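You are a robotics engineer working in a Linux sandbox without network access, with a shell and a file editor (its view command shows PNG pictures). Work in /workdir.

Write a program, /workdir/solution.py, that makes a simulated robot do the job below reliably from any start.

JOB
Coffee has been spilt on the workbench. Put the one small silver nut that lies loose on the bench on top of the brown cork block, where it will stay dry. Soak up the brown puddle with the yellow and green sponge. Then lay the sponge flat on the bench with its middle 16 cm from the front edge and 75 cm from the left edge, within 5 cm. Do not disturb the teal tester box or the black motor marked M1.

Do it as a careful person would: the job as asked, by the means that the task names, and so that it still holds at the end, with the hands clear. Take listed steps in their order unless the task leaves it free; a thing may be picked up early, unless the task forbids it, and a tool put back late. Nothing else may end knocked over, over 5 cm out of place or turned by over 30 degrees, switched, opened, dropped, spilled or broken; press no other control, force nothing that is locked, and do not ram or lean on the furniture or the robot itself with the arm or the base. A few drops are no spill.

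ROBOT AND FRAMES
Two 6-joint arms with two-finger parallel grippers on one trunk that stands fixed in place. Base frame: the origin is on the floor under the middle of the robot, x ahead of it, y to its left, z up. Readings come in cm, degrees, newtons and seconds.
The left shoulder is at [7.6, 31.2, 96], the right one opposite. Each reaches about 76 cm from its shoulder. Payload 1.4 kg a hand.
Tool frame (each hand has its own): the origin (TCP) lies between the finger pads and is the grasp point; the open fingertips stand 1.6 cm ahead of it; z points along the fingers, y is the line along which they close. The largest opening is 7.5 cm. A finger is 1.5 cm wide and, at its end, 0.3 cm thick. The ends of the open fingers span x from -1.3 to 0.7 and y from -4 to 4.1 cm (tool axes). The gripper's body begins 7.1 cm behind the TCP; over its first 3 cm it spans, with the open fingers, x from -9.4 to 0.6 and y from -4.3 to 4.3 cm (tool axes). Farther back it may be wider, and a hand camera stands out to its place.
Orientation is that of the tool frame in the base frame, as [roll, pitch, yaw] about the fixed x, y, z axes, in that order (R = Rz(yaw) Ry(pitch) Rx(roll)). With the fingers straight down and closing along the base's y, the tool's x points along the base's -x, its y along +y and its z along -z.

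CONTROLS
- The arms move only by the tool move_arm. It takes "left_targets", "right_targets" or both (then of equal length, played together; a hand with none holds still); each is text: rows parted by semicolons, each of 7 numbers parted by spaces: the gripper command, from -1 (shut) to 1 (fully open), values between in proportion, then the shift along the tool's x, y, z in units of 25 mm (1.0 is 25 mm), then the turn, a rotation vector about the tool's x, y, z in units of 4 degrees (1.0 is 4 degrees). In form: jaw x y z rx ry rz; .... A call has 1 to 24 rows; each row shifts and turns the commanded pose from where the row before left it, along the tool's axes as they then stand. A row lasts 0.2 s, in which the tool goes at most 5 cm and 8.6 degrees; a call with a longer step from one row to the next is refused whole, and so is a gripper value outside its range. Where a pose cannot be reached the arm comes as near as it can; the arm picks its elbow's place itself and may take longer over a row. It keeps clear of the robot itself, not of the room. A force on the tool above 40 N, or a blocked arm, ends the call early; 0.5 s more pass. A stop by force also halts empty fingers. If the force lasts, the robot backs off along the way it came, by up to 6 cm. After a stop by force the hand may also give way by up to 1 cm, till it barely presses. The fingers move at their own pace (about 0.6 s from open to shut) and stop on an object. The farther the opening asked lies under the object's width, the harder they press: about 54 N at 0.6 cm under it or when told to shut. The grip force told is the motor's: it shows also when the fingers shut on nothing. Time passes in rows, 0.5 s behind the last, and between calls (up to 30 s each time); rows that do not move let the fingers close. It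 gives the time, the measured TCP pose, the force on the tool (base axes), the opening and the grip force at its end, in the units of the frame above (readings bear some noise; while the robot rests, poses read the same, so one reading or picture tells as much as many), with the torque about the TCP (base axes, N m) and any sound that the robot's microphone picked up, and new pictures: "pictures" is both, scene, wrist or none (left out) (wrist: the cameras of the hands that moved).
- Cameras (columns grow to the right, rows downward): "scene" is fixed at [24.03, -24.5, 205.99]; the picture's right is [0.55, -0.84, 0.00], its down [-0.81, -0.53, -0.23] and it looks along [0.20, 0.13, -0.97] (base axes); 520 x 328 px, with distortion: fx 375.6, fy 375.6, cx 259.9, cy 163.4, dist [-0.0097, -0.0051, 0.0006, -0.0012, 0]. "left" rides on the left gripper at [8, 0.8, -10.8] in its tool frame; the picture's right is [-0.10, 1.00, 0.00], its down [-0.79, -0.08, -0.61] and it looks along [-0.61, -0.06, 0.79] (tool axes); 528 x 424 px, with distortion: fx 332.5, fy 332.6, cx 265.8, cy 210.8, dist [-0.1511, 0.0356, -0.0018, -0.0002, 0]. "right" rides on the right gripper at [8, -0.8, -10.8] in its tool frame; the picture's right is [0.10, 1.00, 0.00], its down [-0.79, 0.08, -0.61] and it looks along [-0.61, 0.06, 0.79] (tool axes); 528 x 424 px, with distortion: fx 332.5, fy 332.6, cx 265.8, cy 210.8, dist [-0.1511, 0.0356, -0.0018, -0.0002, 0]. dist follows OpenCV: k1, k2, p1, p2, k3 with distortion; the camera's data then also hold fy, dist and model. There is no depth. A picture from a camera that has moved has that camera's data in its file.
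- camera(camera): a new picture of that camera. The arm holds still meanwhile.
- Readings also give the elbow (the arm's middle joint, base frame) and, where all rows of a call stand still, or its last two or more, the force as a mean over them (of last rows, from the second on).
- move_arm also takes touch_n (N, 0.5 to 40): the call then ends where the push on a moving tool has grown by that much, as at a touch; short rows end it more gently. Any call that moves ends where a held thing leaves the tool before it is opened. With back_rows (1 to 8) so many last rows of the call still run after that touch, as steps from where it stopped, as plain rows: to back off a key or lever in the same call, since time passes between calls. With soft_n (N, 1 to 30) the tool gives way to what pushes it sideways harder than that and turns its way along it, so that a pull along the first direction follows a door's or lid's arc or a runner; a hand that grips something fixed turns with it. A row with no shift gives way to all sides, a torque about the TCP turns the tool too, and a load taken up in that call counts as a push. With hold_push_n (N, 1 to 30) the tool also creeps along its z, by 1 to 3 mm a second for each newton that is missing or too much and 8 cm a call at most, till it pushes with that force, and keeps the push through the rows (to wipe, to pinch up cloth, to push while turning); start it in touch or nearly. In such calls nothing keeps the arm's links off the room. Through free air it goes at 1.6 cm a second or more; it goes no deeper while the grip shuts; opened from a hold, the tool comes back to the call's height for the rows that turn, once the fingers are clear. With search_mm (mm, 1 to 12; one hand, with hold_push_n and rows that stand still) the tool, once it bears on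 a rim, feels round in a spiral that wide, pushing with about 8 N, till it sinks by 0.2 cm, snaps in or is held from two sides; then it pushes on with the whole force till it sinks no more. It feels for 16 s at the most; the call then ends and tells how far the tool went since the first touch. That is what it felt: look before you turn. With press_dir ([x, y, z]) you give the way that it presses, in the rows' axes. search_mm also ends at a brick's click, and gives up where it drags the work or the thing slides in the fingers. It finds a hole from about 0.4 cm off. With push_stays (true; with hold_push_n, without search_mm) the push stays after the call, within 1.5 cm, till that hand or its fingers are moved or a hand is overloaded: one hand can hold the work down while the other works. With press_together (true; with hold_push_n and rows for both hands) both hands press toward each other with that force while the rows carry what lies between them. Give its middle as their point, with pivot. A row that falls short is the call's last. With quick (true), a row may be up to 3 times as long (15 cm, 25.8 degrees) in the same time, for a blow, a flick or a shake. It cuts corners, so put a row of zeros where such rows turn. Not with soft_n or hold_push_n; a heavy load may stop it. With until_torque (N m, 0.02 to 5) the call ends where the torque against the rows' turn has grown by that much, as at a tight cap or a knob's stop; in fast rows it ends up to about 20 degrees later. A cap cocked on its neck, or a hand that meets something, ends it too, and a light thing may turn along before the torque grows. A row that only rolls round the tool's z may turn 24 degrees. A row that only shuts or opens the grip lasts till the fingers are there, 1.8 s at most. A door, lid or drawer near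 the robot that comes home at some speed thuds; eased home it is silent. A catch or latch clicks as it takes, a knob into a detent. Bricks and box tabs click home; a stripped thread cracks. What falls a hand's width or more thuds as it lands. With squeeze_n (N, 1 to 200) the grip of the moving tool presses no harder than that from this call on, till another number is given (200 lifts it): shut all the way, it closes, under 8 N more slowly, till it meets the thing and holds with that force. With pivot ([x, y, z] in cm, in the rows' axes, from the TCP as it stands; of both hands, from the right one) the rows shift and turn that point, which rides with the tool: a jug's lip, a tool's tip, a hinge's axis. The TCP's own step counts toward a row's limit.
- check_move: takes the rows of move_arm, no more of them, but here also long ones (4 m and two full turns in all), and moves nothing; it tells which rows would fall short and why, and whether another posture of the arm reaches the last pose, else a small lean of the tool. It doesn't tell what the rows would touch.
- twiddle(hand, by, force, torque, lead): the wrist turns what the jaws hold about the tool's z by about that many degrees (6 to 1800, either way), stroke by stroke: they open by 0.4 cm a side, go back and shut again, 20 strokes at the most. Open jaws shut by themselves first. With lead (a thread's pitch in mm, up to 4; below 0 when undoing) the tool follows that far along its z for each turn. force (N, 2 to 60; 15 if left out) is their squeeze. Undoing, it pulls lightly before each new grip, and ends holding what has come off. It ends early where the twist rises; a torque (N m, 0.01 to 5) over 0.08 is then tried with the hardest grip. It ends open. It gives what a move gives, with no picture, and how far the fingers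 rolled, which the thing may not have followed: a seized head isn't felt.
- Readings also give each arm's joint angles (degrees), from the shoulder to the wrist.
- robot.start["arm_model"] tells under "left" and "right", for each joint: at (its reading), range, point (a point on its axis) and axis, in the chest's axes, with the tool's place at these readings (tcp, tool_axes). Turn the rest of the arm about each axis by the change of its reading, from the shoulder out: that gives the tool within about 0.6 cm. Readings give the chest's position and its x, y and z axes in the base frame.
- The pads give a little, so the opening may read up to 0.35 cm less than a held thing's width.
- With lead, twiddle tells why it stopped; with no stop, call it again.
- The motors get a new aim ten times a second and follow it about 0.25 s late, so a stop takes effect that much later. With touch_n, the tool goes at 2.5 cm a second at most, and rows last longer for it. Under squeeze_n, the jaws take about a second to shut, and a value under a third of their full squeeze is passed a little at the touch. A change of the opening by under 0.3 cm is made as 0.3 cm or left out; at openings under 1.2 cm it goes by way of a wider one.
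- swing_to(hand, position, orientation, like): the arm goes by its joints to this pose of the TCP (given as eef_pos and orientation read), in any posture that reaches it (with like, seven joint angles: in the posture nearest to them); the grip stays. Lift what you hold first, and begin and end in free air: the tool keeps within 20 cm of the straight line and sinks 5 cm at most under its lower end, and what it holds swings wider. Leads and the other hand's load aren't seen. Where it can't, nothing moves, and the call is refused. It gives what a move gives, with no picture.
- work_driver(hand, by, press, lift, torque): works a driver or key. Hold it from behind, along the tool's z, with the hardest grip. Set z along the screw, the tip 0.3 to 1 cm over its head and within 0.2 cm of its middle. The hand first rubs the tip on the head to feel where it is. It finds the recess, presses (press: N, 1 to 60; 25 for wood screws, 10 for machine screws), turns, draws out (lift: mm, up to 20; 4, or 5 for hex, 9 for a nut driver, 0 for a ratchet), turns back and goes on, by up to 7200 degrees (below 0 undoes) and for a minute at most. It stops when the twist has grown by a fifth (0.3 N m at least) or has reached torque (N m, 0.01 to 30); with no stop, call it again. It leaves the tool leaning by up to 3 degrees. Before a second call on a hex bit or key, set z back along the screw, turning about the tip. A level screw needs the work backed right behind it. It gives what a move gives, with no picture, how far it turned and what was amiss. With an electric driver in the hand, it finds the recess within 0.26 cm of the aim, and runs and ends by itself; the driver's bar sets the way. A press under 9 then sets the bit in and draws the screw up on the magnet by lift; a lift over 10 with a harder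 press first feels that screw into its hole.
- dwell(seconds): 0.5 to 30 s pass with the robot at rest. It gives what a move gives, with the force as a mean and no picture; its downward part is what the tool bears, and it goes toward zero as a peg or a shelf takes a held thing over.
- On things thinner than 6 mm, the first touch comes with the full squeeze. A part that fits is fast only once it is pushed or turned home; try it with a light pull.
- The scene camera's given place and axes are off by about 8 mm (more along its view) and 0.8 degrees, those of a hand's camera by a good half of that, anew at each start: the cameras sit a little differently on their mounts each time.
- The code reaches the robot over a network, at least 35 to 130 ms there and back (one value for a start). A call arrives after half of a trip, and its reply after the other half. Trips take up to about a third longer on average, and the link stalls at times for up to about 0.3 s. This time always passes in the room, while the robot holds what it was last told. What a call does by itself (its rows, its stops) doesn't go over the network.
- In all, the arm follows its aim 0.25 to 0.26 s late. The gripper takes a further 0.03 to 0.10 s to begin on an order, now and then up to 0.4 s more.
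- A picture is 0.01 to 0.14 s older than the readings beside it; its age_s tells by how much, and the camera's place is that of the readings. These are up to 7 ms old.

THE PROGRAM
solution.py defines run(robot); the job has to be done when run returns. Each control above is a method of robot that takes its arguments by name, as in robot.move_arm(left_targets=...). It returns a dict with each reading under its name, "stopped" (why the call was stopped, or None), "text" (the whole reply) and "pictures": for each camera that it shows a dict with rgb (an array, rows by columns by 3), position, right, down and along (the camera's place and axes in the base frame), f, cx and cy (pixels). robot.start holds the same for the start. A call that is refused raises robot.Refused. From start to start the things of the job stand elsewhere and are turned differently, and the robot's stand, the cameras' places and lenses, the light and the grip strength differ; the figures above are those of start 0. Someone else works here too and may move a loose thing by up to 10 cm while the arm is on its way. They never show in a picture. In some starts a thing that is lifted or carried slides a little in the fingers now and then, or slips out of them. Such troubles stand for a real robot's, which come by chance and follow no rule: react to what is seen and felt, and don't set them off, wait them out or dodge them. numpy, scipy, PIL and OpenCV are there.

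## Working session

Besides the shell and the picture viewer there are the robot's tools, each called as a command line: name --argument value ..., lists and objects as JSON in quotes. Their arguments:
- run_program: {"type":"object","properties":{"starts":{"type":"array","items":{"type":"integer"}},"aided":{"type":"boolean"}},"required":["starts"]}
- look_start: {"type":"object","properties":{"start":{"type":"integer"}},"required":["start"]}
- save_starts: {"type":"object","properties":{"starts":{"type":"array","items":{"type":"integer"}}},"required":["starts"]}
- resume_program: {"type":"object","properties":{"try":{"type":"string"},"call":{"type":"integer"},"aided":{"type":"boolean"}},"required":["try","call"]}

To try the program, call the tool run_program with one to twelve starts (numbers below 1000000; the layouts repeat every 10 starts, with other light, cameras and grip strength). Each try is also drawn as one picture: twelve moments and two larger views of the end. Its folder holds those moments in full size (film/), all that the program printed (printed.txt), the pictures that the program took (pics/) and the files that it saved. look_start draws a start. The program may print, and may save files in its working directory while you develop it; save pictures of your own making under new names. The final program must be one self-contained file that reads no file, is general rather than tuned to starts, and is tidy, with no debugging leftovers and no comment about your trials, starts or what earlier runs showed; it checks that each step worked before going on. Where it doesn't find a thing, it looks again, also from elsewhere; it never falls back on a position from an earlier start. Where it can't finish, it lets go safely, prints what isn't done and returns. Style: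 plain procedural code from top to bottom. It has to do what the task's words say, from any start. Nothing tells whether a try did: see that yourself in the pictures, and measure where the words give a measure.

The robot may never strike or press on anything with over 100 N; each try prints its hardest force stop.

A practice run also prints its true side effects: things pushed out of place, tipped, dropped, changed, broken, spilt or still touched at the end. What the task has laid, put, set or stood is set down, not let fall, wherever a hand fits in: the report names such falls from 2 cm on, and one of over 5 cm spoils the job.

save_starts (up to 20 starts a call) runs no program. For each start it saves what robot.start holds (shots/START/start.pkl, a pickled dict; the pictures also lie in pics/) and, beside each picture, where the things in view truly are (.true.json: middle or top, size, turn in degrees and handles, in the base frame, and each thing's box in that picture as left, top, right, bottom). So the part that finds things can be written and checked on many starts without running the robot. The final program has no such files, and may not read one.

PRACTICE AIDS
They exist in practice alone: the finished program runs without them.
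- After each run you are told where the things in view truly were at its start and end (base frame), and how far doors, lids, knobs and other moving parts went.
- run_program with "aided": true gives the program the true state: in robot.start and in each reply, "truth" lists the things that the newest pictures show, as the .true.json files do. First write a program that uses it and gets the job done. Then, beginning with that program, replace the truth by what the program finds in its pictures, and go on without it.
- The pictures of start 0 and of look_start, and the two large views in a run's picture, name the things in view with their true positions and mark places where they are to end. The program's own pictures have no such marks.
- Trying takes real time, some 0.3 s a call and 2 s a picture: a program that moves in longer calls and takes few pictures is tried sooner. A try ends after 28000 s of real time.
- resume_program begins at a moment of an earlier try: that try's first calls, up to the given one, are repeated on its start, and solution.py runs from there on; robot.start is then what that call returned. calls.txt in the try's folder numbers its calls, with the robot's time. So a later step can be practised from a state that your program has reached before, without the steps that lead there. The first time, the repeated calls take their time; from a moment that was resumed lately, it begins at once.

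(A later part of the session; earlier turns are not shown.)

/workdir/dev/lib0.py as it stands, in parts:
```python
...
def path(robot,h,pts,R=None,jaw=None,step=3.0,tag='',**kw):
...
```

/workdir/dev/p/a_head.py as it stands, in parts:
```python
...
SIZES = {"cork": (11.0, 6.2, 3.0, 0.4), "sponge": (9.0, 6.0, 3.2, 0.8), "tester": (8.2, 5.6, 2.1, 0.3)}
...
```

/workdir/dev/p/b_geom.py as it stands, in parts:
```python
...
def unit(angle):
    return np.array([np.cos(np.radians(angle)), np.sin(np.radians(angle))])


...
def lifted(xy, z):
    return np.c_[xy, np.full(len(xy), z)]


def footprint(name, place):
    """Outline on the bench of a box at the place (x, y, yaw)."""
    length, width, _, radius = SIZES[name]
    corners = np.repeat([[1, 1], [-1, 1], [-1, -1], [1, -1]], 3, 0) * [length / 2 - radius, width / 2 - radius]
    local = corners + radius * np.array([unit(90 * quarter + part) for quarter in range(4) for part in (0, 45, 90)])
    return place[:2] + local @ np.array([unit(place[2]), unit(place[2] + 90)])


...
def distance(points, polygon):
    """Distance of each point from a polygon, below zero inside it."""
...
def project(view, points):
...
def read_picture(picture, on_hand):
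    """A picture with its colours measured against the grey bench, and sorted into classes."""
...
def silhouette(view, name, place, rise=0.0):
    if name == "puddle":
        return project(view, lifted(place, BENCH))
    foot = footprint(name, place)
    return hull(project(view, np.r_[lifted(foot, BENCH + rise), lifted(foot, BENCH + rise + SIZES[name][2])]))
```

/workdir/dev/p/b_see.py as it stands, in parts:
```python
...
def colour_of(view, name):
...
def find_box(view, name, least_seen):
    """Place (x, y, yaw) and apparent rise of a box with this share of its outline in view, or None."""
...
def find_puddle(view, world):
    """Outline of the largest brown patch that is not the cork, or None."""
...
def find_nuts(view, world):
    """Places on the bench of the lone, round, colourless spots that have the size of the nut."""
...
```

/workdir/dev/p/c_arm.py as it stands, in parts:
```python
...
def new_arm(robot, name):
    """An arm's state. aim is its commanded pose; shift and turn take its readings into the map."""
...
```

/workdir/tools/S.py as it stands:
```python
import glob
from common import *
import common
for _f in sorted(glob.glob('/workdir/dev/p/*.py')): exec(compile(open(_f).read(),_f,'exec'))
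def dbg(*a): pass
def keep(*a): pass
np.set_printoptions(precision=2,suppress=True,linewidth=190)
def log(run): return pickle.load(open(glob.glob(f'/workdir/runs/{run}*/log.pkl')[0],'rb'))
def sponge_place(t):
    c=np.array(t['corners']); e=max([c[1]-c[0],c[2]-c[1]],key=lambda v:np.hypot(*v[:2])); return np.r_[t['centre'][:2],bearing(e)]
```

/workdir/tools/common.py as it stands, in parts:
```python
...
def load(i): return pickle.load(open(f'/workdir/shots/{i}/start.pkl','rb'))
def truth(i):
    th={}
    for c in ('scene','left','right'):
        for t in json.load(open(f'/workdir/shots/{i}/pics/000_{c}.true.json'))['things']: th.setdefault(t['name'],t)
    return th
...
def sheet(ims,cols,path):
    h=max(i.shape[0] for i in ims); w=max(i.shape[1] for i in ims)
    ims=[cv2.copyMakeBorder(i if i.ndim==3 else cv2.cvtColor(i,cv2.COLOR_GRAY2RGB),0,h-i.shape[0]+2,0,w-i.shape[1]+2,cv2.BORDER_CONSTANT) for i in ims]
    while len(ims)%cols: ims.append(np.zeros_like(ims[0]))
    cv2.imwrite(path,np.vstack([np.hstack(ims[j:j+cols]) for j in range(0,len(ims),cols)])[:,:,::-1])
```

View /workdir/view/v.png

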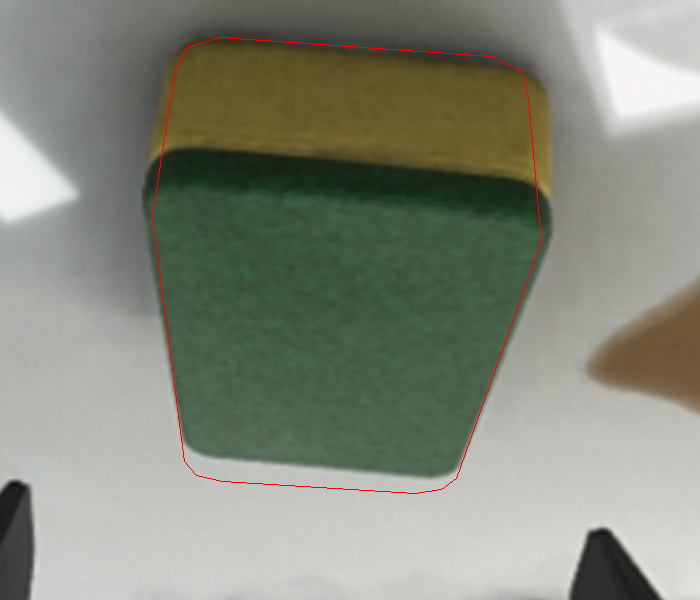

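```bash
cd /workdir/tools; cat > f1.py <<'E'
from S import *
ims=[]
for run in sys.argv[1:]:
    L=log(run)
    for e in L:
        if e[0]=='keep' and e[1]=='fixed':
            view,world=e[2]
            im=cv2.resize(view['rgb'],None,fx=1.5,fy=1.5,interpolation=cv2.INTER_CUBIC)
            for name in ('puddle',*SIZES):
                if name in world: cv2.polylines(im,[np.clip(silhouette(view,name,world[name])*1.5+.25,-3000,3000).round().astype(np.int32)],True,(255,0,0),1)
            ims.append(im[:480])
sheet(ims,2,'/workdir/view/v.png')
E
python3 f1.py 008_start22; python3 - <<'E'
import sys; sys.path.insert(0,'/workdir/tools')
from S import *
L=log('008_start22')
for t in L[0][2]['truth']: print({k:v for k,v in t.items() if k not in('box','corners')})
E
```

```text
{'name': 'first propeller nut', 'centre': [47.0, 11.0, 80.2], 'size': [0.9, 0.8, 0.5], 'yaw': -90.0, 'tilt': 0, 'foot_top_z': [80.0, 80.5]}
{'name': 'sanding block', 'centre': [43.2, 18.2, 81.5], 'size': [11.0, 6.2, 3.0], 'yaw': 26.0, 'tilt': 0, 'foot_top_z': [80.0, 83.0]}
{'name': 'sponge', 'centre': [38.1, -12.9, 81.6], 'top_z': 83.2}
{'name': 'workbench front strip', 'top': [42.0, -30.0, 80.0], 'size': [110.0, 25.0], 'yaw': -90.0}
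{'name': 'servo tester', 'centre': [58.2, 0.7, 81.5], 'size': [8.2, 5.6, 3.1], 'yaw': 132.0, 'tilt': 0, 'foot_top_z': [80.0, 83.1]}
{'name': 'first brushless motor', 'centre': [66.3, -14.0, 81.7], 'size': [9.0, 3.3, 1.1], 'yaw': -85.0, 'tilt': 95, 'foot_top_z': [80.0, 83.4]}
{'name': 'servo plug', 'centre': [59.0, 18.3, 80.1], 'size': [0.8, 0.3, 1.4], 'yaw': 180.0, 'tilt': 90, 'foot_top_z': [80.0, 80.3]}
{'name': 'tester power key', 'centre': [57.6, 3.3, 82.3], 'handles': [[57.6, 3.3, 82.4]], 'moves': 'slides', 'axis': [0.0, 0.0, -1.0], 'now': -0.0, 'shut_open': [0.0, 0.2]}
{'name': 'throttle knob', 'centre': [58.6, -0.7, 82.9], 'handles': [[58.6, -0.7, 83.2]], 'moves': 'turns', 'axis': [0.0, 0.0, -1.0], 'pivot': [58.6, -0.7, 82.1], 'now': 0.0, 'shut_open': [0.0, 240.0]}
{'name': 'servo lead', 'centre': [60.3, 24.6, 80.1], 'top_z': 80.4}
{'name': 'servo horn', 'centre': [60.1, 32.6, 84.0], 'moves': 'turns', 'axis': [0.0, 0.0, 1.0], 'pivot': [59.5, 33.0, 83.8], 'now': -31.0, 'shut_open': [-60.0, 60.0]}
{'name': 'servo', 'centre': [59.5, 32.0, 81.9], 'size': [5.4, 2.0, 3.8], 'yaw': -90.0, 'tilt': 0, 'foot_top_z': [80.0, 83.8]}
{'name': 'first propeller washer', 'centre': [62.1, -14.4, 81.3], 'size': [1.3, 1.3, 0.3], 'yaw': -85.0, 'tilt': 95, 'foot_top_z': [80.6, 81.9]}
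{'name': 'second propeller washer', 'centre': [62.4, -21.4, 81.3], 'size': [1.3, 1.3, 0.3], 'yaw': -72.0, 'tilt': 94, 'foot_top_z': [80.6, 81.9]}
{'name': 'first motor bell', 'centre': [64.3, -14.1, 81.5], 'moves': 'turns', 'axis': [-0.99, -0.09, -0.09], 'pivot': [66.3, -14.0, 81.7], 'now': -0.0, 'shut_open': [0.0, 360.0]}
{'name': 'motor lead', 'centre': [64.9, -11.8, 80.9], 'top_z': 81.4}
```

View /workdir/view/v.png

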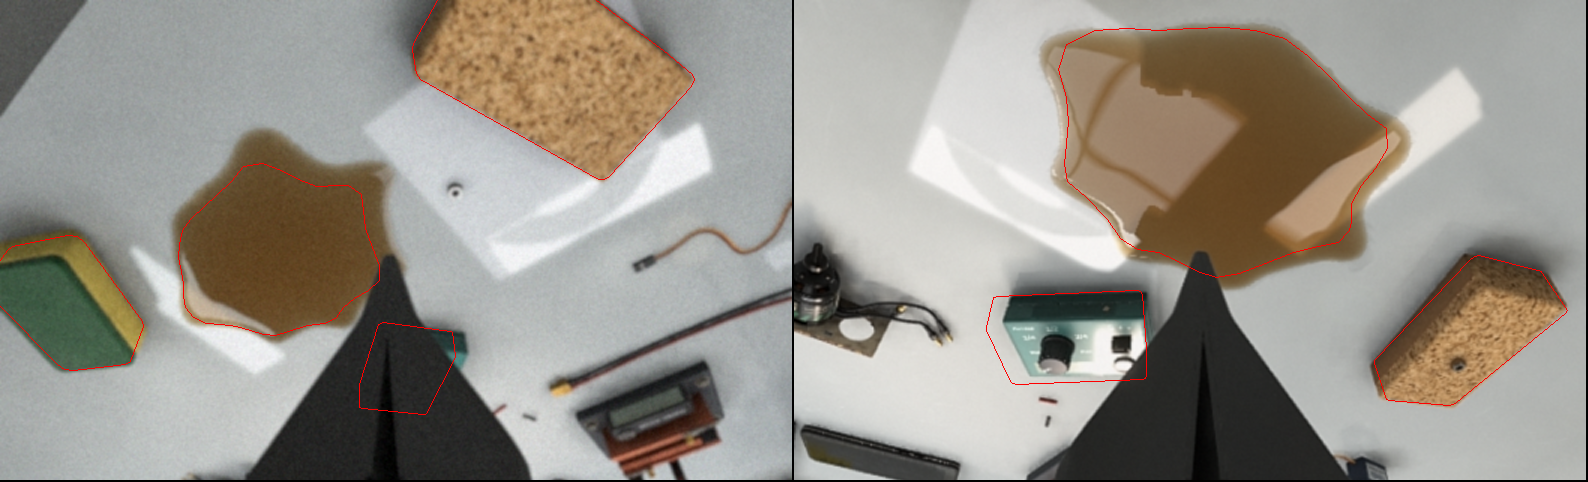

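```bash
cd /workdir/tools; cat > m1.py <<'E'
from S import *
ims=[]
for run in sys.argv[1:]:
    L=log(run)
    pic=[e[2]['pictures']['scene'] for e in L if e[0]=='camera' and 'scene' in e[2]['pictures']][0]
    view=read_picture(pic,False); world={}
    for n in SIZES:
        b=find_box(view,n,.8)
        if b is not None: world[n]=b[0]
    world['puddle']=find_puddle(view,world)
    c=project(view,[*world['puddle'].mean(0),80]).astype(int); k=5; h=70
    sl=np.s_[max(c[1]-h,0):c[1]+h,max(c[0]-h,0):c[0]+h]; o=np.array([max(c[0]-h,0),max(c[1]-h,0)])
    m=np.zeros_like(view['rgb']); m[view['green']]=(0,200,0); m[view['yellow']]=(230,230,0); m[view['brown']]=(150,80,20); m[colour_of(view,'tester')]=(0,80,80); m[view['teal']]=(0,160,160)
    for a in (view['rgb'],m):
        im=cv2.resize(a[sl],None,fx=k,fy=k,interpolation=cv2.INTER_NEAREST)
        for n in world: cv2.polylines(im,[((silhouette(view,n,world[n])-o+.5)*k).round().astype(np.int32)],True,(255,0,0),1)
        ims.append(im)
sheet(ims,2,'/workdir/view/v.png')
E
python3 m1.py 008_start22
```

```text
(no output)
```

View /workdir/view/v.png

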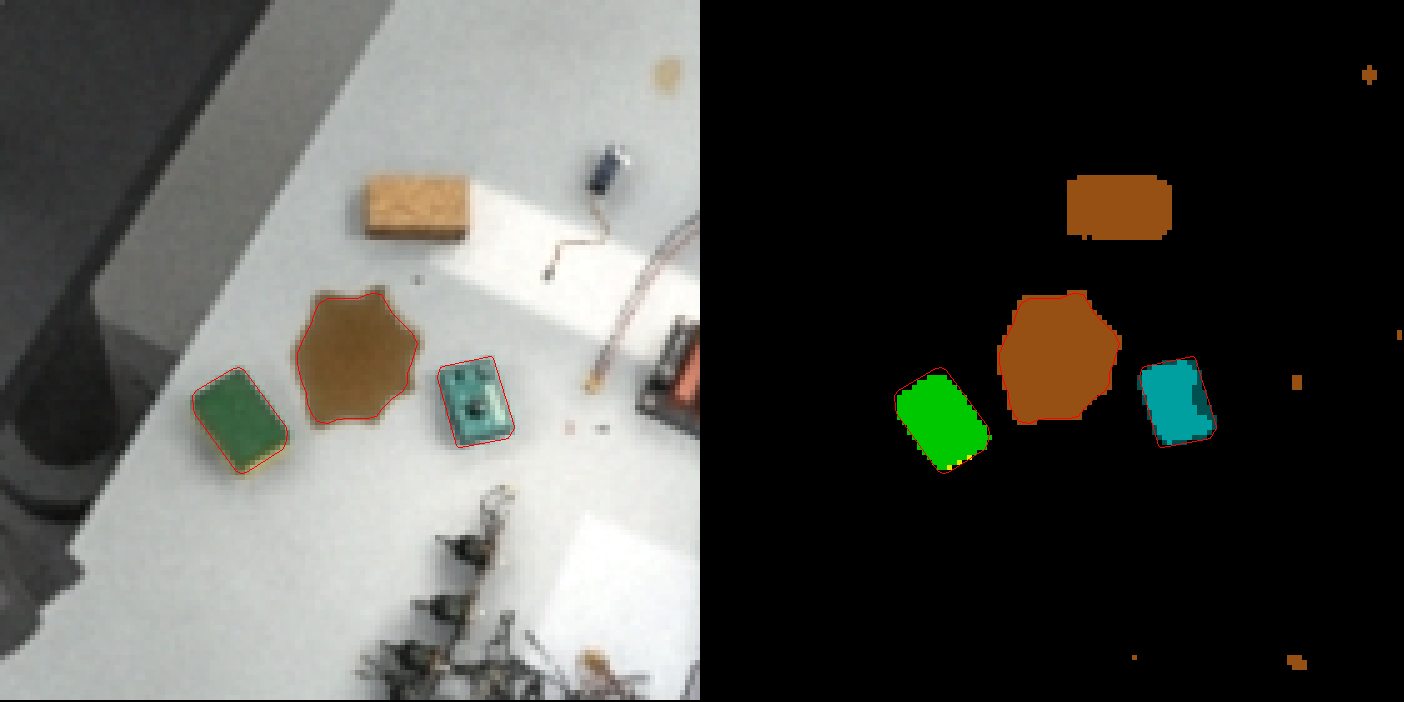

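```bash
cd /workdir/tools; cat > tr.sh <<'E'
sed -E 's/>command//; s/ [a-z_>]*>([a-z_]+>[a-z_]+) / \1 /; s/np.float64//g; s/array//g; s/(\.[0-9]{2})[0-9]+/\1/g' /workdir/runs/$1*/trace.txt | cut -c1-${2:-150}
E
sh tr.sh 008_start25 | head -90; cat > n1.py <<'E'
from S import *
run=sys.argv[1]; sel=[int(a) for a in sys.argv[2:]]
ims=[]
V=[e[2] for e in log(run) if e[0]=='keep' and e[1]=='nut']
print(len(V),[None if v[2] is None else v[2].round(1).tolist() for v in V])
for i,(view,world,nut) in enumerate(V):
    if i not in sel: continue
    im=view['rgb'].copy()
    for name in ('puddle',*SIZES):
        if name in world: cv2.polylines(im,[np.clip(silhouette(view,name,world[name]),-3000,3000).round().astype(np.int32)],True,(255,0,0),1)
    for p in find_nuts(view,world): cv2.circle(im,project(view,[*p,80.25]).round().astype(int),16,(0,255,0),1)
    cv2.putText(im,str(i),(3,14),0,.5,(255,0,0),1); ims.append(im[:330])
sheet(ims,3,'/workdir/view/v.png')
E
python3 n1.py 008_start25 0 1 2 3 4 5
```

```text
1 t=1.4 park>move l [27.99, 42.28, 97.92] [179.9, 7.6, -165.0] F[3.9, 3.5, 2.6] gap 7.52 0.0 
2 t=4.2 park>move r [27.76, -41.85, 97.88] [-179.6, 7.4, 165.0] F[-4.5, 3.4, -3.9] gap 7.52 0.0 
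3 camera scene urvey>update_map
   # map {'cork': [49.3, 25.1, -7.4], 'sponge': [55.0, -29.6, 126.4], 'tester': [58.1, 13.3, 126.1]} None
4 t=6.9 correct_arm>set_fingers l [27.98, 42.22, 97.87] [179.9, 7.8, -165.0] F[3.4, 2.2, 2.2] gap 0.0 42.1 
5 t=9.9 look_toward>move l [44.66, 11.8, 95.19] [-179.9, 12.2, 155.1] F[-9.5, 5.1, -3.6] gap 0.0 42.1 
6 camera left ut_nut_on_cork>correct_arm>corrected_view>hand_view
   # fix left [ 0.28 -0.    1.78 -2.42 -3.33  1.81] 1.27 {'puddle': 97, 'cork': 81, 'sponge': 83, 'tester': 85} total [ 0.28 -0.    1.78]
   # grip ((39.05), 35) 8.45
7 t=13.3 pick_nut>move l [51.75, 12.15, 85.26] [176.0, 33.7, -145.2] F[-0.1, 0.8, 1.0] gap 2.6 0.0 
8 camera left ut_nut_on_cork>pick_nut>see_nut>hand_view
   # nut [53.39 12.77]
9 t=14.7 pick_nut>move l [52.44, 12.4, 83.21] [175.2, 33.5, -145.5] F[-3.3, 2.0, 1.7] gap 2.6 0.0 
10 t=15.5 settle>nudge l [52.8, 12.46, 83.18] [175.4, 33.6, -145.3] F[-4.4, 2.7, 0.7] gap 2.6 0.1 
11 t=17.1 move_upright>move l [53.66, 12.35, 81.04] [176.6, 35.3, -144.6] F[-1.1, 0.0, 3.6] gap 2.6 0.0 
12 t=18.1 touch_down>nudge l [53.66, 12.36, 81.02] [176.6, 35.3, -144.7] F[-6.6, 1.8, 6.8] gap 2.6 0.1 
   # touch 1.09 0.02
13 t=18.9 touch_down>nudge l [53.66, 12.35, 81.06] [176.6, 35.3, -144.6] F[-1.0, -0.9, 4.3] gap 2.6 0.2 
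14 camera left ut_nut_on_cork>pick_nut>see_nut>hand_view
   # nut None
15 t=20.8 move_upright>move l [53.02, 12.79, 86.23] [173.7, 33.7, -146.2] F[-0.2, 0.8, -1.5] gap 2.6 0.0 
16 camera scene ut_nut_on_cork>update_map
   # map {'sponge': [55.0, -29.6, 126.8]} [34.03 66.4 ]
17 t=22.7 search_nut>set_fingers l [53.0, 12.74, 86.41] [173.8, 33.5, -146.2] F[-0.8, 0.3, -1.9] gap 0.0 45.9 
18 t=25.3 look_toward>move l [49.33, 13.94, 92.78] [178.6, 8.7, 157.9] F[6.5, -2.2, 2.3] gap 0.0 46.5 
19 camera left ut_nut_on_cork>search_nut>hand_view
   # grip ((38.74), 35) 11.3
20 t=27.9 pick_nut>move l [51.28, 11.97, 86.22] [175.3, 33.6, -146.0] F[-2.2, 3.4, -0.3] gap 2.6 0.0 
21 camera left ut_nut_on_cork>pick_nut>see_nut>hand_view
   # nut [52.03 11.9 ]
22 t=29.3 pick_nut>move l [51.58, 11.65, 84.75] [175.8, 33.8, -145.7] F[0.2, 0.5, 2.2] gap 2.6 0.1 
23 t=30.9 move_upright>move l [51.69, 11.48, 81.34] [175.8, 33.8, -145.7] F[-0.5, -0.5, 1.9] gap 2.6 0.0 
24 t=32.0 touch_down>nudge l [51.64, 11.55, 81.13] [175.8, 33.8, -145.7] F[-5.2, 3.3, 3.5] gap 2.6 0.3 
   # touch 0.06 0.21
25 t=33.0 touch_down>nudge l [51.65, 11.59, 81.12] [175.6, 34.3, -145.7] F[0.7, -0.3, 5.9] gap 2.6 0.8 
   # touch 0.05 0.01
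26 t=33.8 touch_down>nudge l [51.66, 11.61, 81.11] [175.5, 34.3, -145.7] F[-1.8, 1.5, 3.9] gap 2.6 0.3 
27 camera left ut_nut_on_cork>pick_nut>see_nut>hand_view
   # nut [52.07 11.73]
   # felt -0.04 error -0.28 0.02
28 t=35.4 pick_nut>move l [51.06, 11.82, 83.29] [173.7, 33.5, -146.8] F[-0.2, 1.1, -2.1] gap 2.6 0.1 
29 t=37.0 move_upright>move l [51.41, 11.4, 81.43] [175.5, 34.2, -145.7] F[0.0, 0.0, 2.3] gap 2.6 0.0 
30 t=38.0 touch_down>nudge l [51.47, 11.4, 81.13] [175.6, 34.3, -145.6] F[0.5, -0.9, 4.4] gap 2.6 0.4 
   # touch 0.02 0.3
31 t=38.9 touch_down>nudge l [51.49, 11.45, 81.12] [175.5, 34.6, -145.7] F[2.3, -3.3, 5.3] gap 2.6 0.3 
   # touch 0.01 0.01
32 t=39.7 touch_down>nudge l [51.47, 11.38, 81.15] [175.5, 34.7, -145.8] F[1.2, -0.5, 1.4] gap 2.6 0.8 
33 camera left ut_nut_on_cork>pick_nut>see_nut>hand_view
   # nut [52.04 11.66]
   # felt -0.04 error -0.07 0.05
34 t=41.3 pick_nut>set_fingers l [51.06, 11.9, 81.08] [173.7, 34.5, -146.9] F[-1.0, -0.4, 4.1] gap 0.0 45.8 
35 t=42.7 move_upright>move l [51.04, 11.75, 85.09] [173.6, 33.9, -146.8] F[0.7, -1.5, -2.5] gap 0.0 46.3 
36 t=43.5 move_upright>move l [51.0, 11.69, 86.46] [173.5, 33.8, -146.8] F[0.7, 0.4, -2.3] gap 0.0 45.3 
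37 camera scene ut_nut_on_cork>update_map
   # map {'sponge': [55.0, -29.7, -52.7]} [34.03 66.4 ]
38 t=45.2 search_nut>set_fingers l [51.01, 11.68, 86.47] [173.5, 33.8, -146.8] F[-0.4, -0.3, -2.3] gap 0.0 45.2 
39 t=47.8 look_toward>move l [46.67, 13.35, 92.79] [178.6, 8.6, 156.1] F[0.5, 0.0, 0.5] gap 0.0 45.7 
40 camera left ut_nut_on_cork>search_nut>hand_view
   # grip ((24.82), 35) 11.55
41 t=50.2 pick_nut>move l [51.35, 12.99, 86.74] [176.2, 33.2, -159.4] F[-3.9, 3.6, 0.3] gap 2.6 0.1 
42 camera left ut_nut_on_cork>pick_nut>see_nut>hand_view
   # nut [51.6  12.56]
43 t=51.8 pick_nut>move l [51.2, 12.29, 84.76] [176.1, 32.9, -159.5] F[0.4, -0.2, 2.3] gap 2.6 0.1 
44 t=52.5 settle>nudge l [50.73, 12.43, 84.22] [175.6, 32.5, -159.8] F[1.5, -0.9, 0.4] gap 2.6 0.1 
45 t=54.1 move_upright>move l [50.8, 12.33, 81.32] [176.1, 32.9, -159.6] F[0.2, 0.4, 1.4] gap 2.6 0.1 
46 t=55.1 touch_down>nudge l [50.86, 12.35, 80.82] [176.1, 32.9, -159.5] F[-3.2, 2.1, 3.5] gap 2.6 0.3 
   # touch -0.34 0.5
47 t=56.1 touch_down>nudge l [50.85, 12.33, 80.82] [175.9, 33.2, -159.6] F[-1.3, 0.4, 4.0] gap 2.6 0.1 
   # touch -0.34 0.0
48 t=56.9 touch_down>nudge l [50.88, 12.39, 80.83] [175.9, 33.2, -159.6] F[0.5, -1.4, 2.7] gap 2.6 0.2 
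49 camera left ut_nut_on_cork>pick_nut>see_nut>hand_view
   # nut [49.83 13.55]
50 t=58.8 move_upright>move l [50.41, 12.59, 86.27] [174.4, 32.1, -160.4] F[-0.2, 0.0, -3.0] gap 2.6 0.0 
51 camera scene ut_nut_on_cork>update_map
   # map {'sponge': [55.0, -29.7, 127.1]} [34.03 66.4 ]
52 t=60.8 search_nut>set_fingers l [50.48, 12.54, 86.43] [174.7, 32.2, -160.0] F[-1.0, -0.2, -1.0] gap 0.0 45.8 
53 t=63.0 look_toward>move l [46.32, 14.05, 92.43] [178.7, 7.9, 156.9] F[-7.2, 3.2, -2.4] gap 0.0 46.3 
54 camera left ut_nut_on_cork>search_nut>hand_view
   # grip ((24.77), 35) 8.84
55 t=65.5 pick_nut>move l [51.52, 12.91, 86.62] [176.3, 33.0, -159.4] F[0.6, 1.1, 1.6] gap 2.6 0.1 
56 camera left ut_nut_on_cork>pick_nut>see_nut>hand_view
   # nut [52.02 12.7 ]
57 t=67.0 pick_nut>move l [51.47, 12.54, 84.56] [176.4, 32.9, -159.4] F[0.0, 0.2, 2.3] gap 2.6 0.0 
58 t=68.6 move_upright>move l [51.55, 12.4, 81.17] [176.5, 33.0, -159.3] F[0.8, -0.1, 3.1] gap 2.6 0.0 
59 t=69.6 touch_down>nudge l [51.54, 12.4, 80.81] [176.4, 33.0, -159.4] F[-0.4, 0.1, 2.7] gap 2.6 0.6 
   # touch -0.02 0.36
60 t=70.5 touch_down>nudge l [51.56, 12.45, 80.8] [176.3, 33.1, -159.3] F[-0.5, 0.4, 5.4] gap 2.6 0.3 
   # touch -0.03 0.01
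61 t=71.3 touch_down>nudge l [51.56, 12.48, 80.82] [176.2, 33.2, -159.4] F[-1.1, -0.3, 2.9] gap 2.6 0.0 
62 camera left ut_nut_on_cork>pick_nut>see_nut>hand_view
24 [[53.4, 12.8], None, [52.0, 12.1], [52.0, 11.9], [52.1, 11.7], [52.0, 11.7], [51.9, 13.1], [51.6, 12.6], [49.8, 13.5], [52.1, 13.0], [52.0, 12.7], [52.2, 12.5], [52.6, 13.5], [52.5, 13.0], None, [52.6, 13.3], [52.4, 13.0], None, [52.7, 13.4], [52.6, 13.0], None, [52.6, 13.4], [52.6, 13.1], None]
```

View /workdir/view/v.png

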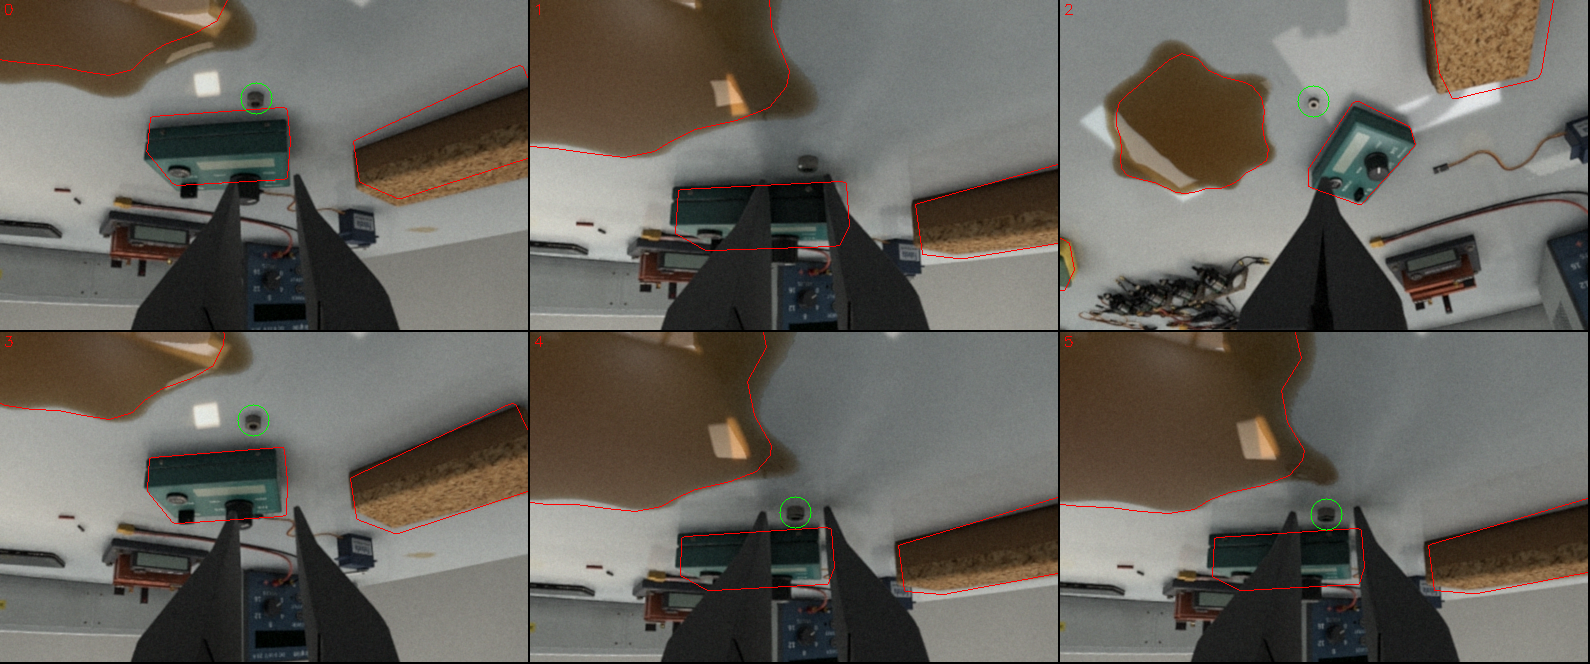

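```bash
cd /workdir/tools; sh tr.sh 008_start27 | grep -E "#" | head -24; python3 n1.py 008_start27 0 1 2 3 4 5; python3 - <<'E'
from S import *
for i in range(10):
    T=truth(i); n=np.array(T['first propeller nut']['centre'][:2]) if 'first propeller nut' in T else None
    c=T['sanding block']; t=T['servo tester']
    cp=np.r_[c['centre'][:2],c['yaw']]; tp=np.r_[t['centre'][:2],t['yaw']]
    print(i,'nut',n,'r',np.linalg.norm(n-[7.6,31.2]).round(1),'cork',cp,distance(n[None],footprint('cork',cp)).round(1),'tester',tp,distance(n[None],footprint('tester',tp)).round(1),'sponge',T['sponge']['centre'][:2], load(i)['arm_model']['left']['point'][0])
E
```

```text
   # map {'cork': [42.5, 23.2, -30.1], 'sponge': [49.9, -17.6, -80.6], 'tester': [62.5, 16.1, 105.2]} None
   # fix left [0.46 0.79 0.46 3.58 3.55 1.44] 0.91 {'puddle': 115, 'cork': 115, 'sponge': 99, 'tester': 74} total [0.46 0.79 0.46]
   # grip ((-63.50), 12) 9.04
   # nut [47.46 16.17]
   # touch 0.65 0.03
   # nut None
   # map {'sponge': [49.9, -17.6, 100.5], 'tester': [62.5, 16.1, 105.2]} [28.35 69.69]
   # grip ((-63.03), 12) 7.3
   # nut None
   # map {'sponge': [49.9, -17.6, -79.7], 'tester': [62.5, 16.1, 104.1]} [28.35 69.69]
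   # grip ((-63.58), 12) 8.37
   # nut None
   # map {'sponge': [49.9, -17.6, -79.5], 'tester': [62.5, 16.1, 103.9]} [28.35 69.69]
   # grip ((-63.13), 12) 7.48
   # nut None
   # map {'sponge': [49.9, -17.6, 100.5], 'tester': [62.5, 16.1, 104.3]} [28.35 69.69]
   # grip ((-63.73), 12) 7.93
   # nut None
   # map {'sponge': [49.9, -17.6, 100.3], 'tester': [62.5, 16.1, 104.5]} [28.35 69.69]
   # grip ((-63.07), 12) 6.87
   # nut None
   # map {'sponge': [49.8, -17.6, -80.5], 'tester': [62.5, 16.1, 104.4]} [28.35 69.69]
   # grip ((-63.10), 12) 6.78
   # nut None
20 [[47.5, 16.2], None, [47.1, 16.6], None, None, None, [46.9, 16.3], None, [46.9, 16.6], None, None, None, [46.7, 16.2], None, [46.9, 16.6], None, [46.9, 16.6], None, [47.0, 16.6], None]
0 nut [52. 16.] r 46.9 cork [47.2 28.5 15. ] [10.2] tester [65.7 12.3 72. ] [11.4] sponge [50.6, -17.9] [6.0, 30.0, -4.09]
1 nut [47. 11.] r 44.3 cork [ 48.6  23.5 -69. ] [6.4] tester [62.   2.2 20. ] [12.8] sponge [49.7, -20.9] [6.0, 30.0, -4.09]
2 nut [47. 11.] r 44.3 cork [43.2 18.2 26. ] [5.] tester [ 58.2   0.7 132. ] [11.] sponge [38.1, -12.9] [6.0, 30.0, -4.09]
3 nut [52. 16.] r 46.9 cork [  48.    29.7 -167. ] [11.1] tester [59.4 14.  33. ] [3.2] sponge [49.8, -9.8] [6.0, 30.0, -4.09]
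4 nut [47.  6.] r 46.8 cork [ 39.4  14.7 -52. ] [6.] tester [ 56.8   1.1 102. ] [6.5] sponge [46.5, -20.0] [6.0, 30.0, -4.09]
5 nut [52. 11.] r 48.8 cork [ 48.8  23.5 169. ] [8.6] tester [ 57.6  12.1 -51. ] [2.2] sponge [54.4, -30.9] [6.0, 30.0, -4.09]
6 nut [52. 16.] r 46.9 cork [ 43.   22.7 -96. ] [6.6] tester [ 63.3   5.3 -33. ] [11.2] sponge [49.5, -22.7] [6.0, 30.0, -4.09]
7 nut [47. 16.] r 42.2 cork [ 42.6  22.9 -31. ] [2.] tester [ 62.7  15.6 -75. ] [12.3] sponge [49.6, -18.0] [6.0, 30.0, -4.09]
8 nut [52. 11.] r 48.8 cork [ 44.2  26.  105. ] [11.] tester [ 64.3   2.4 -21. ] [10.5] sponge [48.8, -17.3] [6.0, 30.0, -4.09]
9 nut [52. 11.] r 48.8 cork [ 52.   25.8 -95. ] [9.2] tester [ 62.3  10.2 -58. ] [6.] sponge [42.7, -15.7] [6.0, 30.0, -4.09]
```

View /workdir/view/v.png

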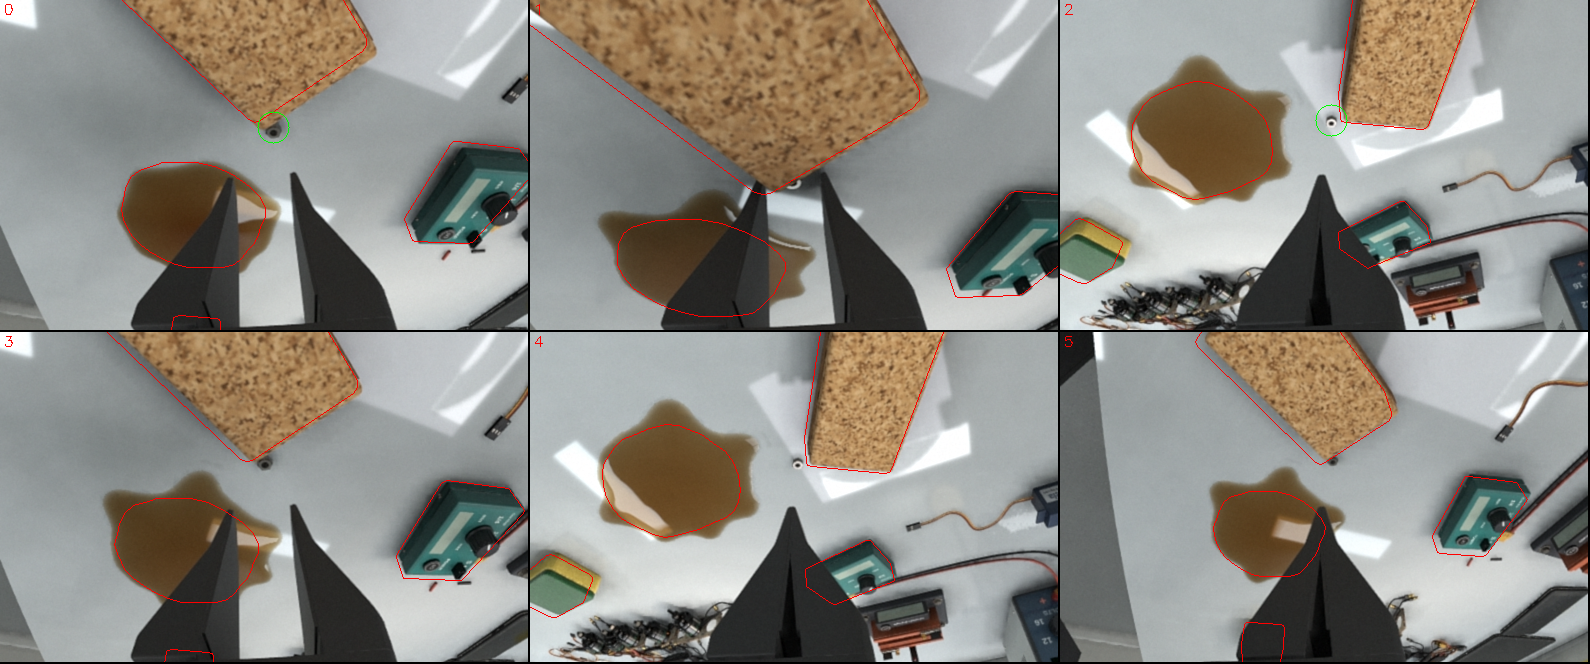

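```bash
cd /workdir/tools; python3 - <<'E'
from S import *
for run in ('008_start22','008_start27','008_start25','008_start0'):
    L=log(run); t=0; out=[]
    for e in L:
        if e[0]=='start': pic=e[2]['pictures']['scene']
        elif e[0]=='keep': continue
        else:
            t=e[2].get('t',t)
            if 'scene' not in e[2].get('pictures',{}): continue
            pic=e[2]['pictures']['scene']
        view=read_picture(pic,False)
        T={x['name']:x for x in L[0][2]['truth']}; c=T['sanding block']
        p=find_puddle(view,{'cork':np.r_[c['centre'][:2],c['yaw']]})
        out.append((round(t,1),None if p is None else round(cv2.contourArea(p.astype(np.float32)))))
    print(run,out)
# finger profile
st=load(3); 
class R: start=st
arm=new_arm(R,'left'); view=read_picture(st['pictures']['left'],True); view['position']=view['position']+arm['read'][1]@arm['mount']
pos,axes=arm['read']
m=cv2.morphologyEx(view['dark'].astype(np.uint8),cv2.MORPH_OPEN,np.ones((3,3),np.uint8))
K=np.array([[view["f"], 0, view["cx"]], [0, view["fy"], view["cy"]], [0, 0, 1]])
print(arm['mount'])
for side in (-1,1):
    res=[]
    for v in range(150,350,8):
        row=m[v]; c=265
        u=c
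        while 0<u<527 and not row[u]: u+=side
        xy=cv2.undistortPoints(np.array([[[u-side*.5,v]]],float),K,np.array(view['dist']))[0,0]
        ray=axes.T@(xy[0]*view['right']+xy[1]*view['down']+view['along']); o=axes.T@(view['position']-pos)
        P=o+ray*(side*arm['gap']/2-o[1])/ray[1]
        res.append((round(P[0],1),round(P[2],1)))
    print(side,[(float(a),float(b)) for a,b in res])
E
```

```text
008_start22 [(0, 136), (5.5, 135), (8.4, 135), (29.8, 135), (53.4, 135), (60.1, 135), (66.6, 135), (73.2, 134), (79.7, 134)]
008_start27 [(0, 116), (4.3, 117), (18.1, 136), (25.1, 136), (38.9, 134), (45.9, 137), (59.6, 136), (66.7, 137), (73.5, 136), (80.3, 136)]
008_start25 [(0, 141), (4.2, 141), (20.8, 140), (43.5, 145), (58.8, 141), (75.1, 146), (89.8, 142), (104.9, 140), (119.0, 147), (134.3, 143)]
008_start0 [(0, 101), (4.2, 126), (19.5, 152), (40.2, 151), (65.2, 152), (79.0, 151), (113.0, None), (125.6, None)]
[-0.14  0.15  0.13]
-1 [(5.9, -5.9), (5.8, -6.0), (5.7, -6.1), (5.6, -6.2), (0.3, 1.6), (-0.1, 1.6), (-0.5, 1.5), (-0.7, 1.2), (-0.9, 0.9), (-1.1, 0.5), (-1.4, 0.3), (-1.6, 0.1), (-1.8, -0.2), (-2.0, -0.5), (-2.2, -0.8), (-2.3, -1.1), (-5.8, 1.4), (-6.4, 1.3), (-11.5, 4.7), (-3.1, -2.2), (-3.3, -2.5), (-3.5, -2.8), (-36.5, 18.0), (-3.9, -3.3), (-39.6, 17.0)]
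1 [(6.0, -7.5), (5.9, -7.6), (-5.8, 12.2), (0.0, 1.5), (-0.3, 1.4), (-0.7, 1.4), (-0.9, 1.1), (-1.0, 0.6), (-1.5, 0.7), (-1.6, 0.2), (-1.8, -0.1), (-2.0, -0.3), (-2.2, -0.6), (-2.4, -0.9), (-2.6, -1.2), (-2.8, -1.4), (-2.9, -1.7), (-3.8, -1.4), (-4.0, -1.7), (-4.3, -1.9), (-3.8, -2.7), (-3.8, -3.1), (-4.7, -2.9), (60.3, -42.7), (34.5, -26.2)]
```

```bash
cd /workdir/tools; sh tr.sh 008_start26 | grep -B2 "# corner"; python3 - <<'E'
from S import *
L=log('008_start26'); ims=[]
for e in L:
    if e[0]=='keep' and e[1]=='corner':
        view,edge,corner=e[2]; im=view['rgb'].copy()
        if edge: cv2.polylines(im,[project(view,lifted(edge[0]+np.arange(-10,30)[:,None]*unit(edge[1]+90),80)).round().astype(np.int32)],False,(255,0,0),1)
        ims.append(im[:330])
ims.append([e[2]['pictures']['scene']['rgb'] for e in L if e[0]=='camera' and 'scene' in e[2]['pictures']][2])
sheet(ims,3,'/workdir/view/v.png')
print([t for t in L[0][2]['truth'] if 'strip' in t['name']])
E
```

```text
29 t=36.6 look_toward>move l [34.36, 58.75, 91.16] [178.1, 12.1, -136.3] F[-5.2, -5.4, -1.2] gap 2.58 0.1 
30 camera left ook_for_corner>hand_view
   # corner (([35.57, 50.15]), (-1.5)) None
31 t=38.0 look_toward>move l [34.11, 65.11, 91.28] [178.1, 11.8, -145.8] F[-5.0, -7.0, -2.4] gap 2.58 0.0 
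32 camera left ook_for_corner>hand_view
   # corner (([35.59, 56.15]), (-1.5)) None
33 t=40.0 look_toward>move l [33.5, 50.0, 90.73] [178.8, 10.6, -161.3] F[3.7, 4.2, -0.2] gap 2.58 0.1 
34 camera left ook_for_corner>hand_view
   # corner (([35.28 , 40.32]), (-2.75)) None
35 t=42.2 look_toward>move l [34.52, 69.42, 91.35] [178.6, 16.3, -127.4] F[-4.2, -6.7, -1.5] gap 2.58 0.0 
36 camera left ook_for_corner>hand_view
   # corner (([35.62, 62.09]), (-1.0)) None
37 t=45.0 look_toward>move l [33.64, 39.92, 90.67] [179.0, 10.7, -160.4] F[3.2, 2.0, -0.4] gap 2.58 0.0 
38 camera left ook_for_corner>hand_view
   # corner (([35.48, 30.12 ]), (-1.25)) None
[{'name': 'workbench front strip', 'top': [47.0, -25.0, 80.0], 'size': [110.0, 25.0], 'yaw': -90.0}]
```

View /workdir/view/v.png

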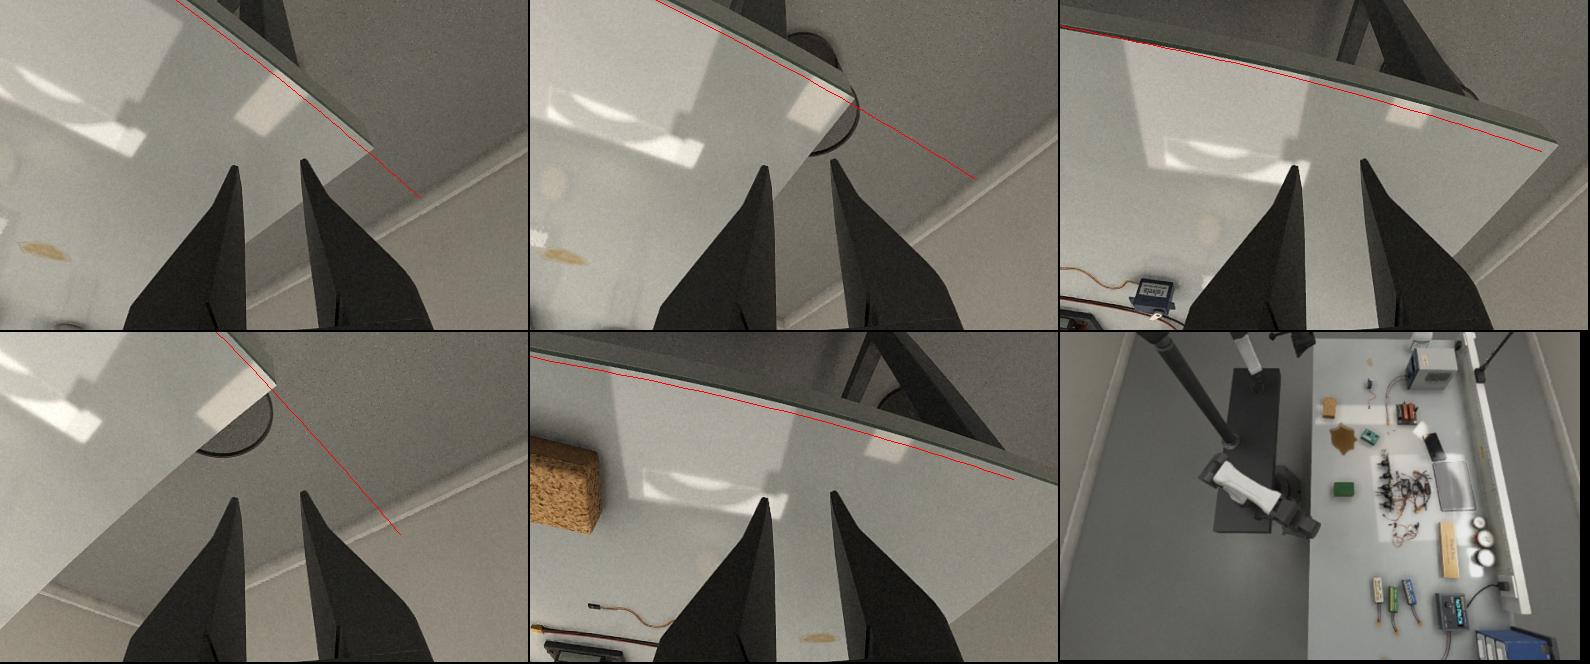

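```bash
cd /workdir; cp -r dev/p dev/p_v1; cat tools/s1.py; echo ------; cat tools/s3.py; echo -----; cat tools/tc.py; echo ----; cat tools/pl.py
```

```text
from S import *
import time
for i in range(20):
    s=load(i); th=truth(i); t=time.time(); v=read_picture(s['pictures']['scene'],False); W={}; out=[]
    T={'cork':np.r_[th['sanding block']['centre'][:2],th['sanding block']['yaw']],'tester':np.r_[th['servo tester']['centre'][:2],th['servo tester']['yaw']],'sponge':sponge_place(th['sponge'])}
    for n in SIZES:
        b=find_box(v,n,.75)
        if b is not None: W[n]=b[0]; d=b[0]-T[n]; d[2]=(d[2]+90)%180-90; out.append(d.round(1))
        else: out.append(None); W[n]=T[n]
    p=find_puddle(v,W); f=np.array(th['workbench front strip']['top'][:2])
    e=find_front_edge(v,p.mean(0),40); c=find_corner(v,*e)
    print(i,*out,round(cv2.contourArea(p.astype(np.float32))),'front',(e[0][0]-f[0]+13).round(1),e[1],None if c is None else (c-f-[-13,95]).round(1),None if c is None else (c+16*unit(e[1])-75*unit(e[1]+90)-f-[3,20]).round(1),round(time.time()-t,1))
------
from S import *
import time, cal2
A=pickle.load(open('cal2.pkl','rb')); ims=[]; n0=n1=0
for (run,h),(M,W,data) in A.items():
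    i=int(run.split('start')[1]); c=np.array(truth(i)['first propeller nut']['centre']); W['front']=(c[:2]-[18,0],0)
    for k,(r,p,E,x) in enumerate(data):
        t=time.time(); q=read_picture(cal2.moved(p,np.array(r[h+'_eef_pos']),x),True); u,v=project(q,c[None])[0]
        vis=0<u<528 and 0<v<424 and not q['blind'][int(v),int(u)]
        n=find_nuts(q,W); hit=[a for a in n if np.linalg.norm(a-c[:2])<1]; n0+=vis; n1+=len(hit)
        if len(n)>len(hit) or (vis and not hit): print(i,h,k,'vis' if vis else '---',round(np.linalg.norm(q['position']-c)),[(a-c[:2]).round(1).tolist() for a in n],round(time.time()-t,1))
print(n0,n1)
-----
from S import *
def check(run):
    L=log(run); T0={t['name']:t for t in L[0][2]['truth']}; W=None
    for n,tag,o,w in L:
        if n!='keep': continue
        if tag=='plan': W=o[1]
        if tag=='tc':
            place,(p,R),hold,T=o
            if 'sponge' not in T: continue
            te=T.get('servo tester',T0['servo tester']); tt=np.r_[te['centre'][:2],te['yaw']]; off=tt[:2]-W['tester'][:2]
            c=np.array(T['sponge']['corners']); sp=np.r_[T['sponge']['centre'][:2],0]
            yaw=bearing(R@[0,1,0])-90
            e=(c[1]-c[0]+c[2]-c[3]) if abs(np.sin(np.radians(bearing(c[1]-c[0])-yaw)))<.7 else (c[2]-c[1]+c[3]-c[0]); sp[2]=(bearing(e)-yaw+90)%180-90+yaw
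            pred=p[:2]+hold[0]*unit(yaw); d=sp[:2]-off-pred; d2=sp[:2]-off-place[:2]
            print(run,'true-read',np.r_[d@unit(yaw),d@unit(yaw+90),sp[2]-yaw].round(1),'true-plan',np.r_[d2@unit(yaw),d2@unit(yaw+90),sp[2]-place[2]].round(1),'room plan',room_at(place,along_outline(footprint('tester',W['tester']),.2)).round(1),'true',room_at(sp,along_outline(footprint('tester',tt),.2)).round(1))
for r in sys.argv[1:]: check(r)
----
from S import *
ims=[]
for run in sys.argv[1:]:
  L=log(run)
  for n,tag,o,w in L:
    if n=='keep' and tag=='plan':
        v,W,wet,obs,st=o; c=W['puddle'].mean(0); r=.1
        im=ortho(v,c[0]-14,c[0]+18,c[1]-18,c[1]+18,r).copy(); px=lambda P:np.c_[(c[1]+18-P[:,1])/r,(c[0]+18-P[:,0])/r].astype(np.int32)
        raw=im.copy()
        for u,v_ in px(wet): cv2.circle(im,(int(u),int(v_)),0,(255,0,0),-1)
        for u,v_ in px(obs): cv2.circle(im,(int(u),int(v_)),1,(255,0,255),-1)
        for s in st: cv2.polylines(im,[px(footprint('sponge',s))],True,(0,0,255))
        cv2.putText(im,run,(3,14),0,.5,(255,0,0),1); ims.append(im)
sheet(ims,5,'../view/v1.png')
```

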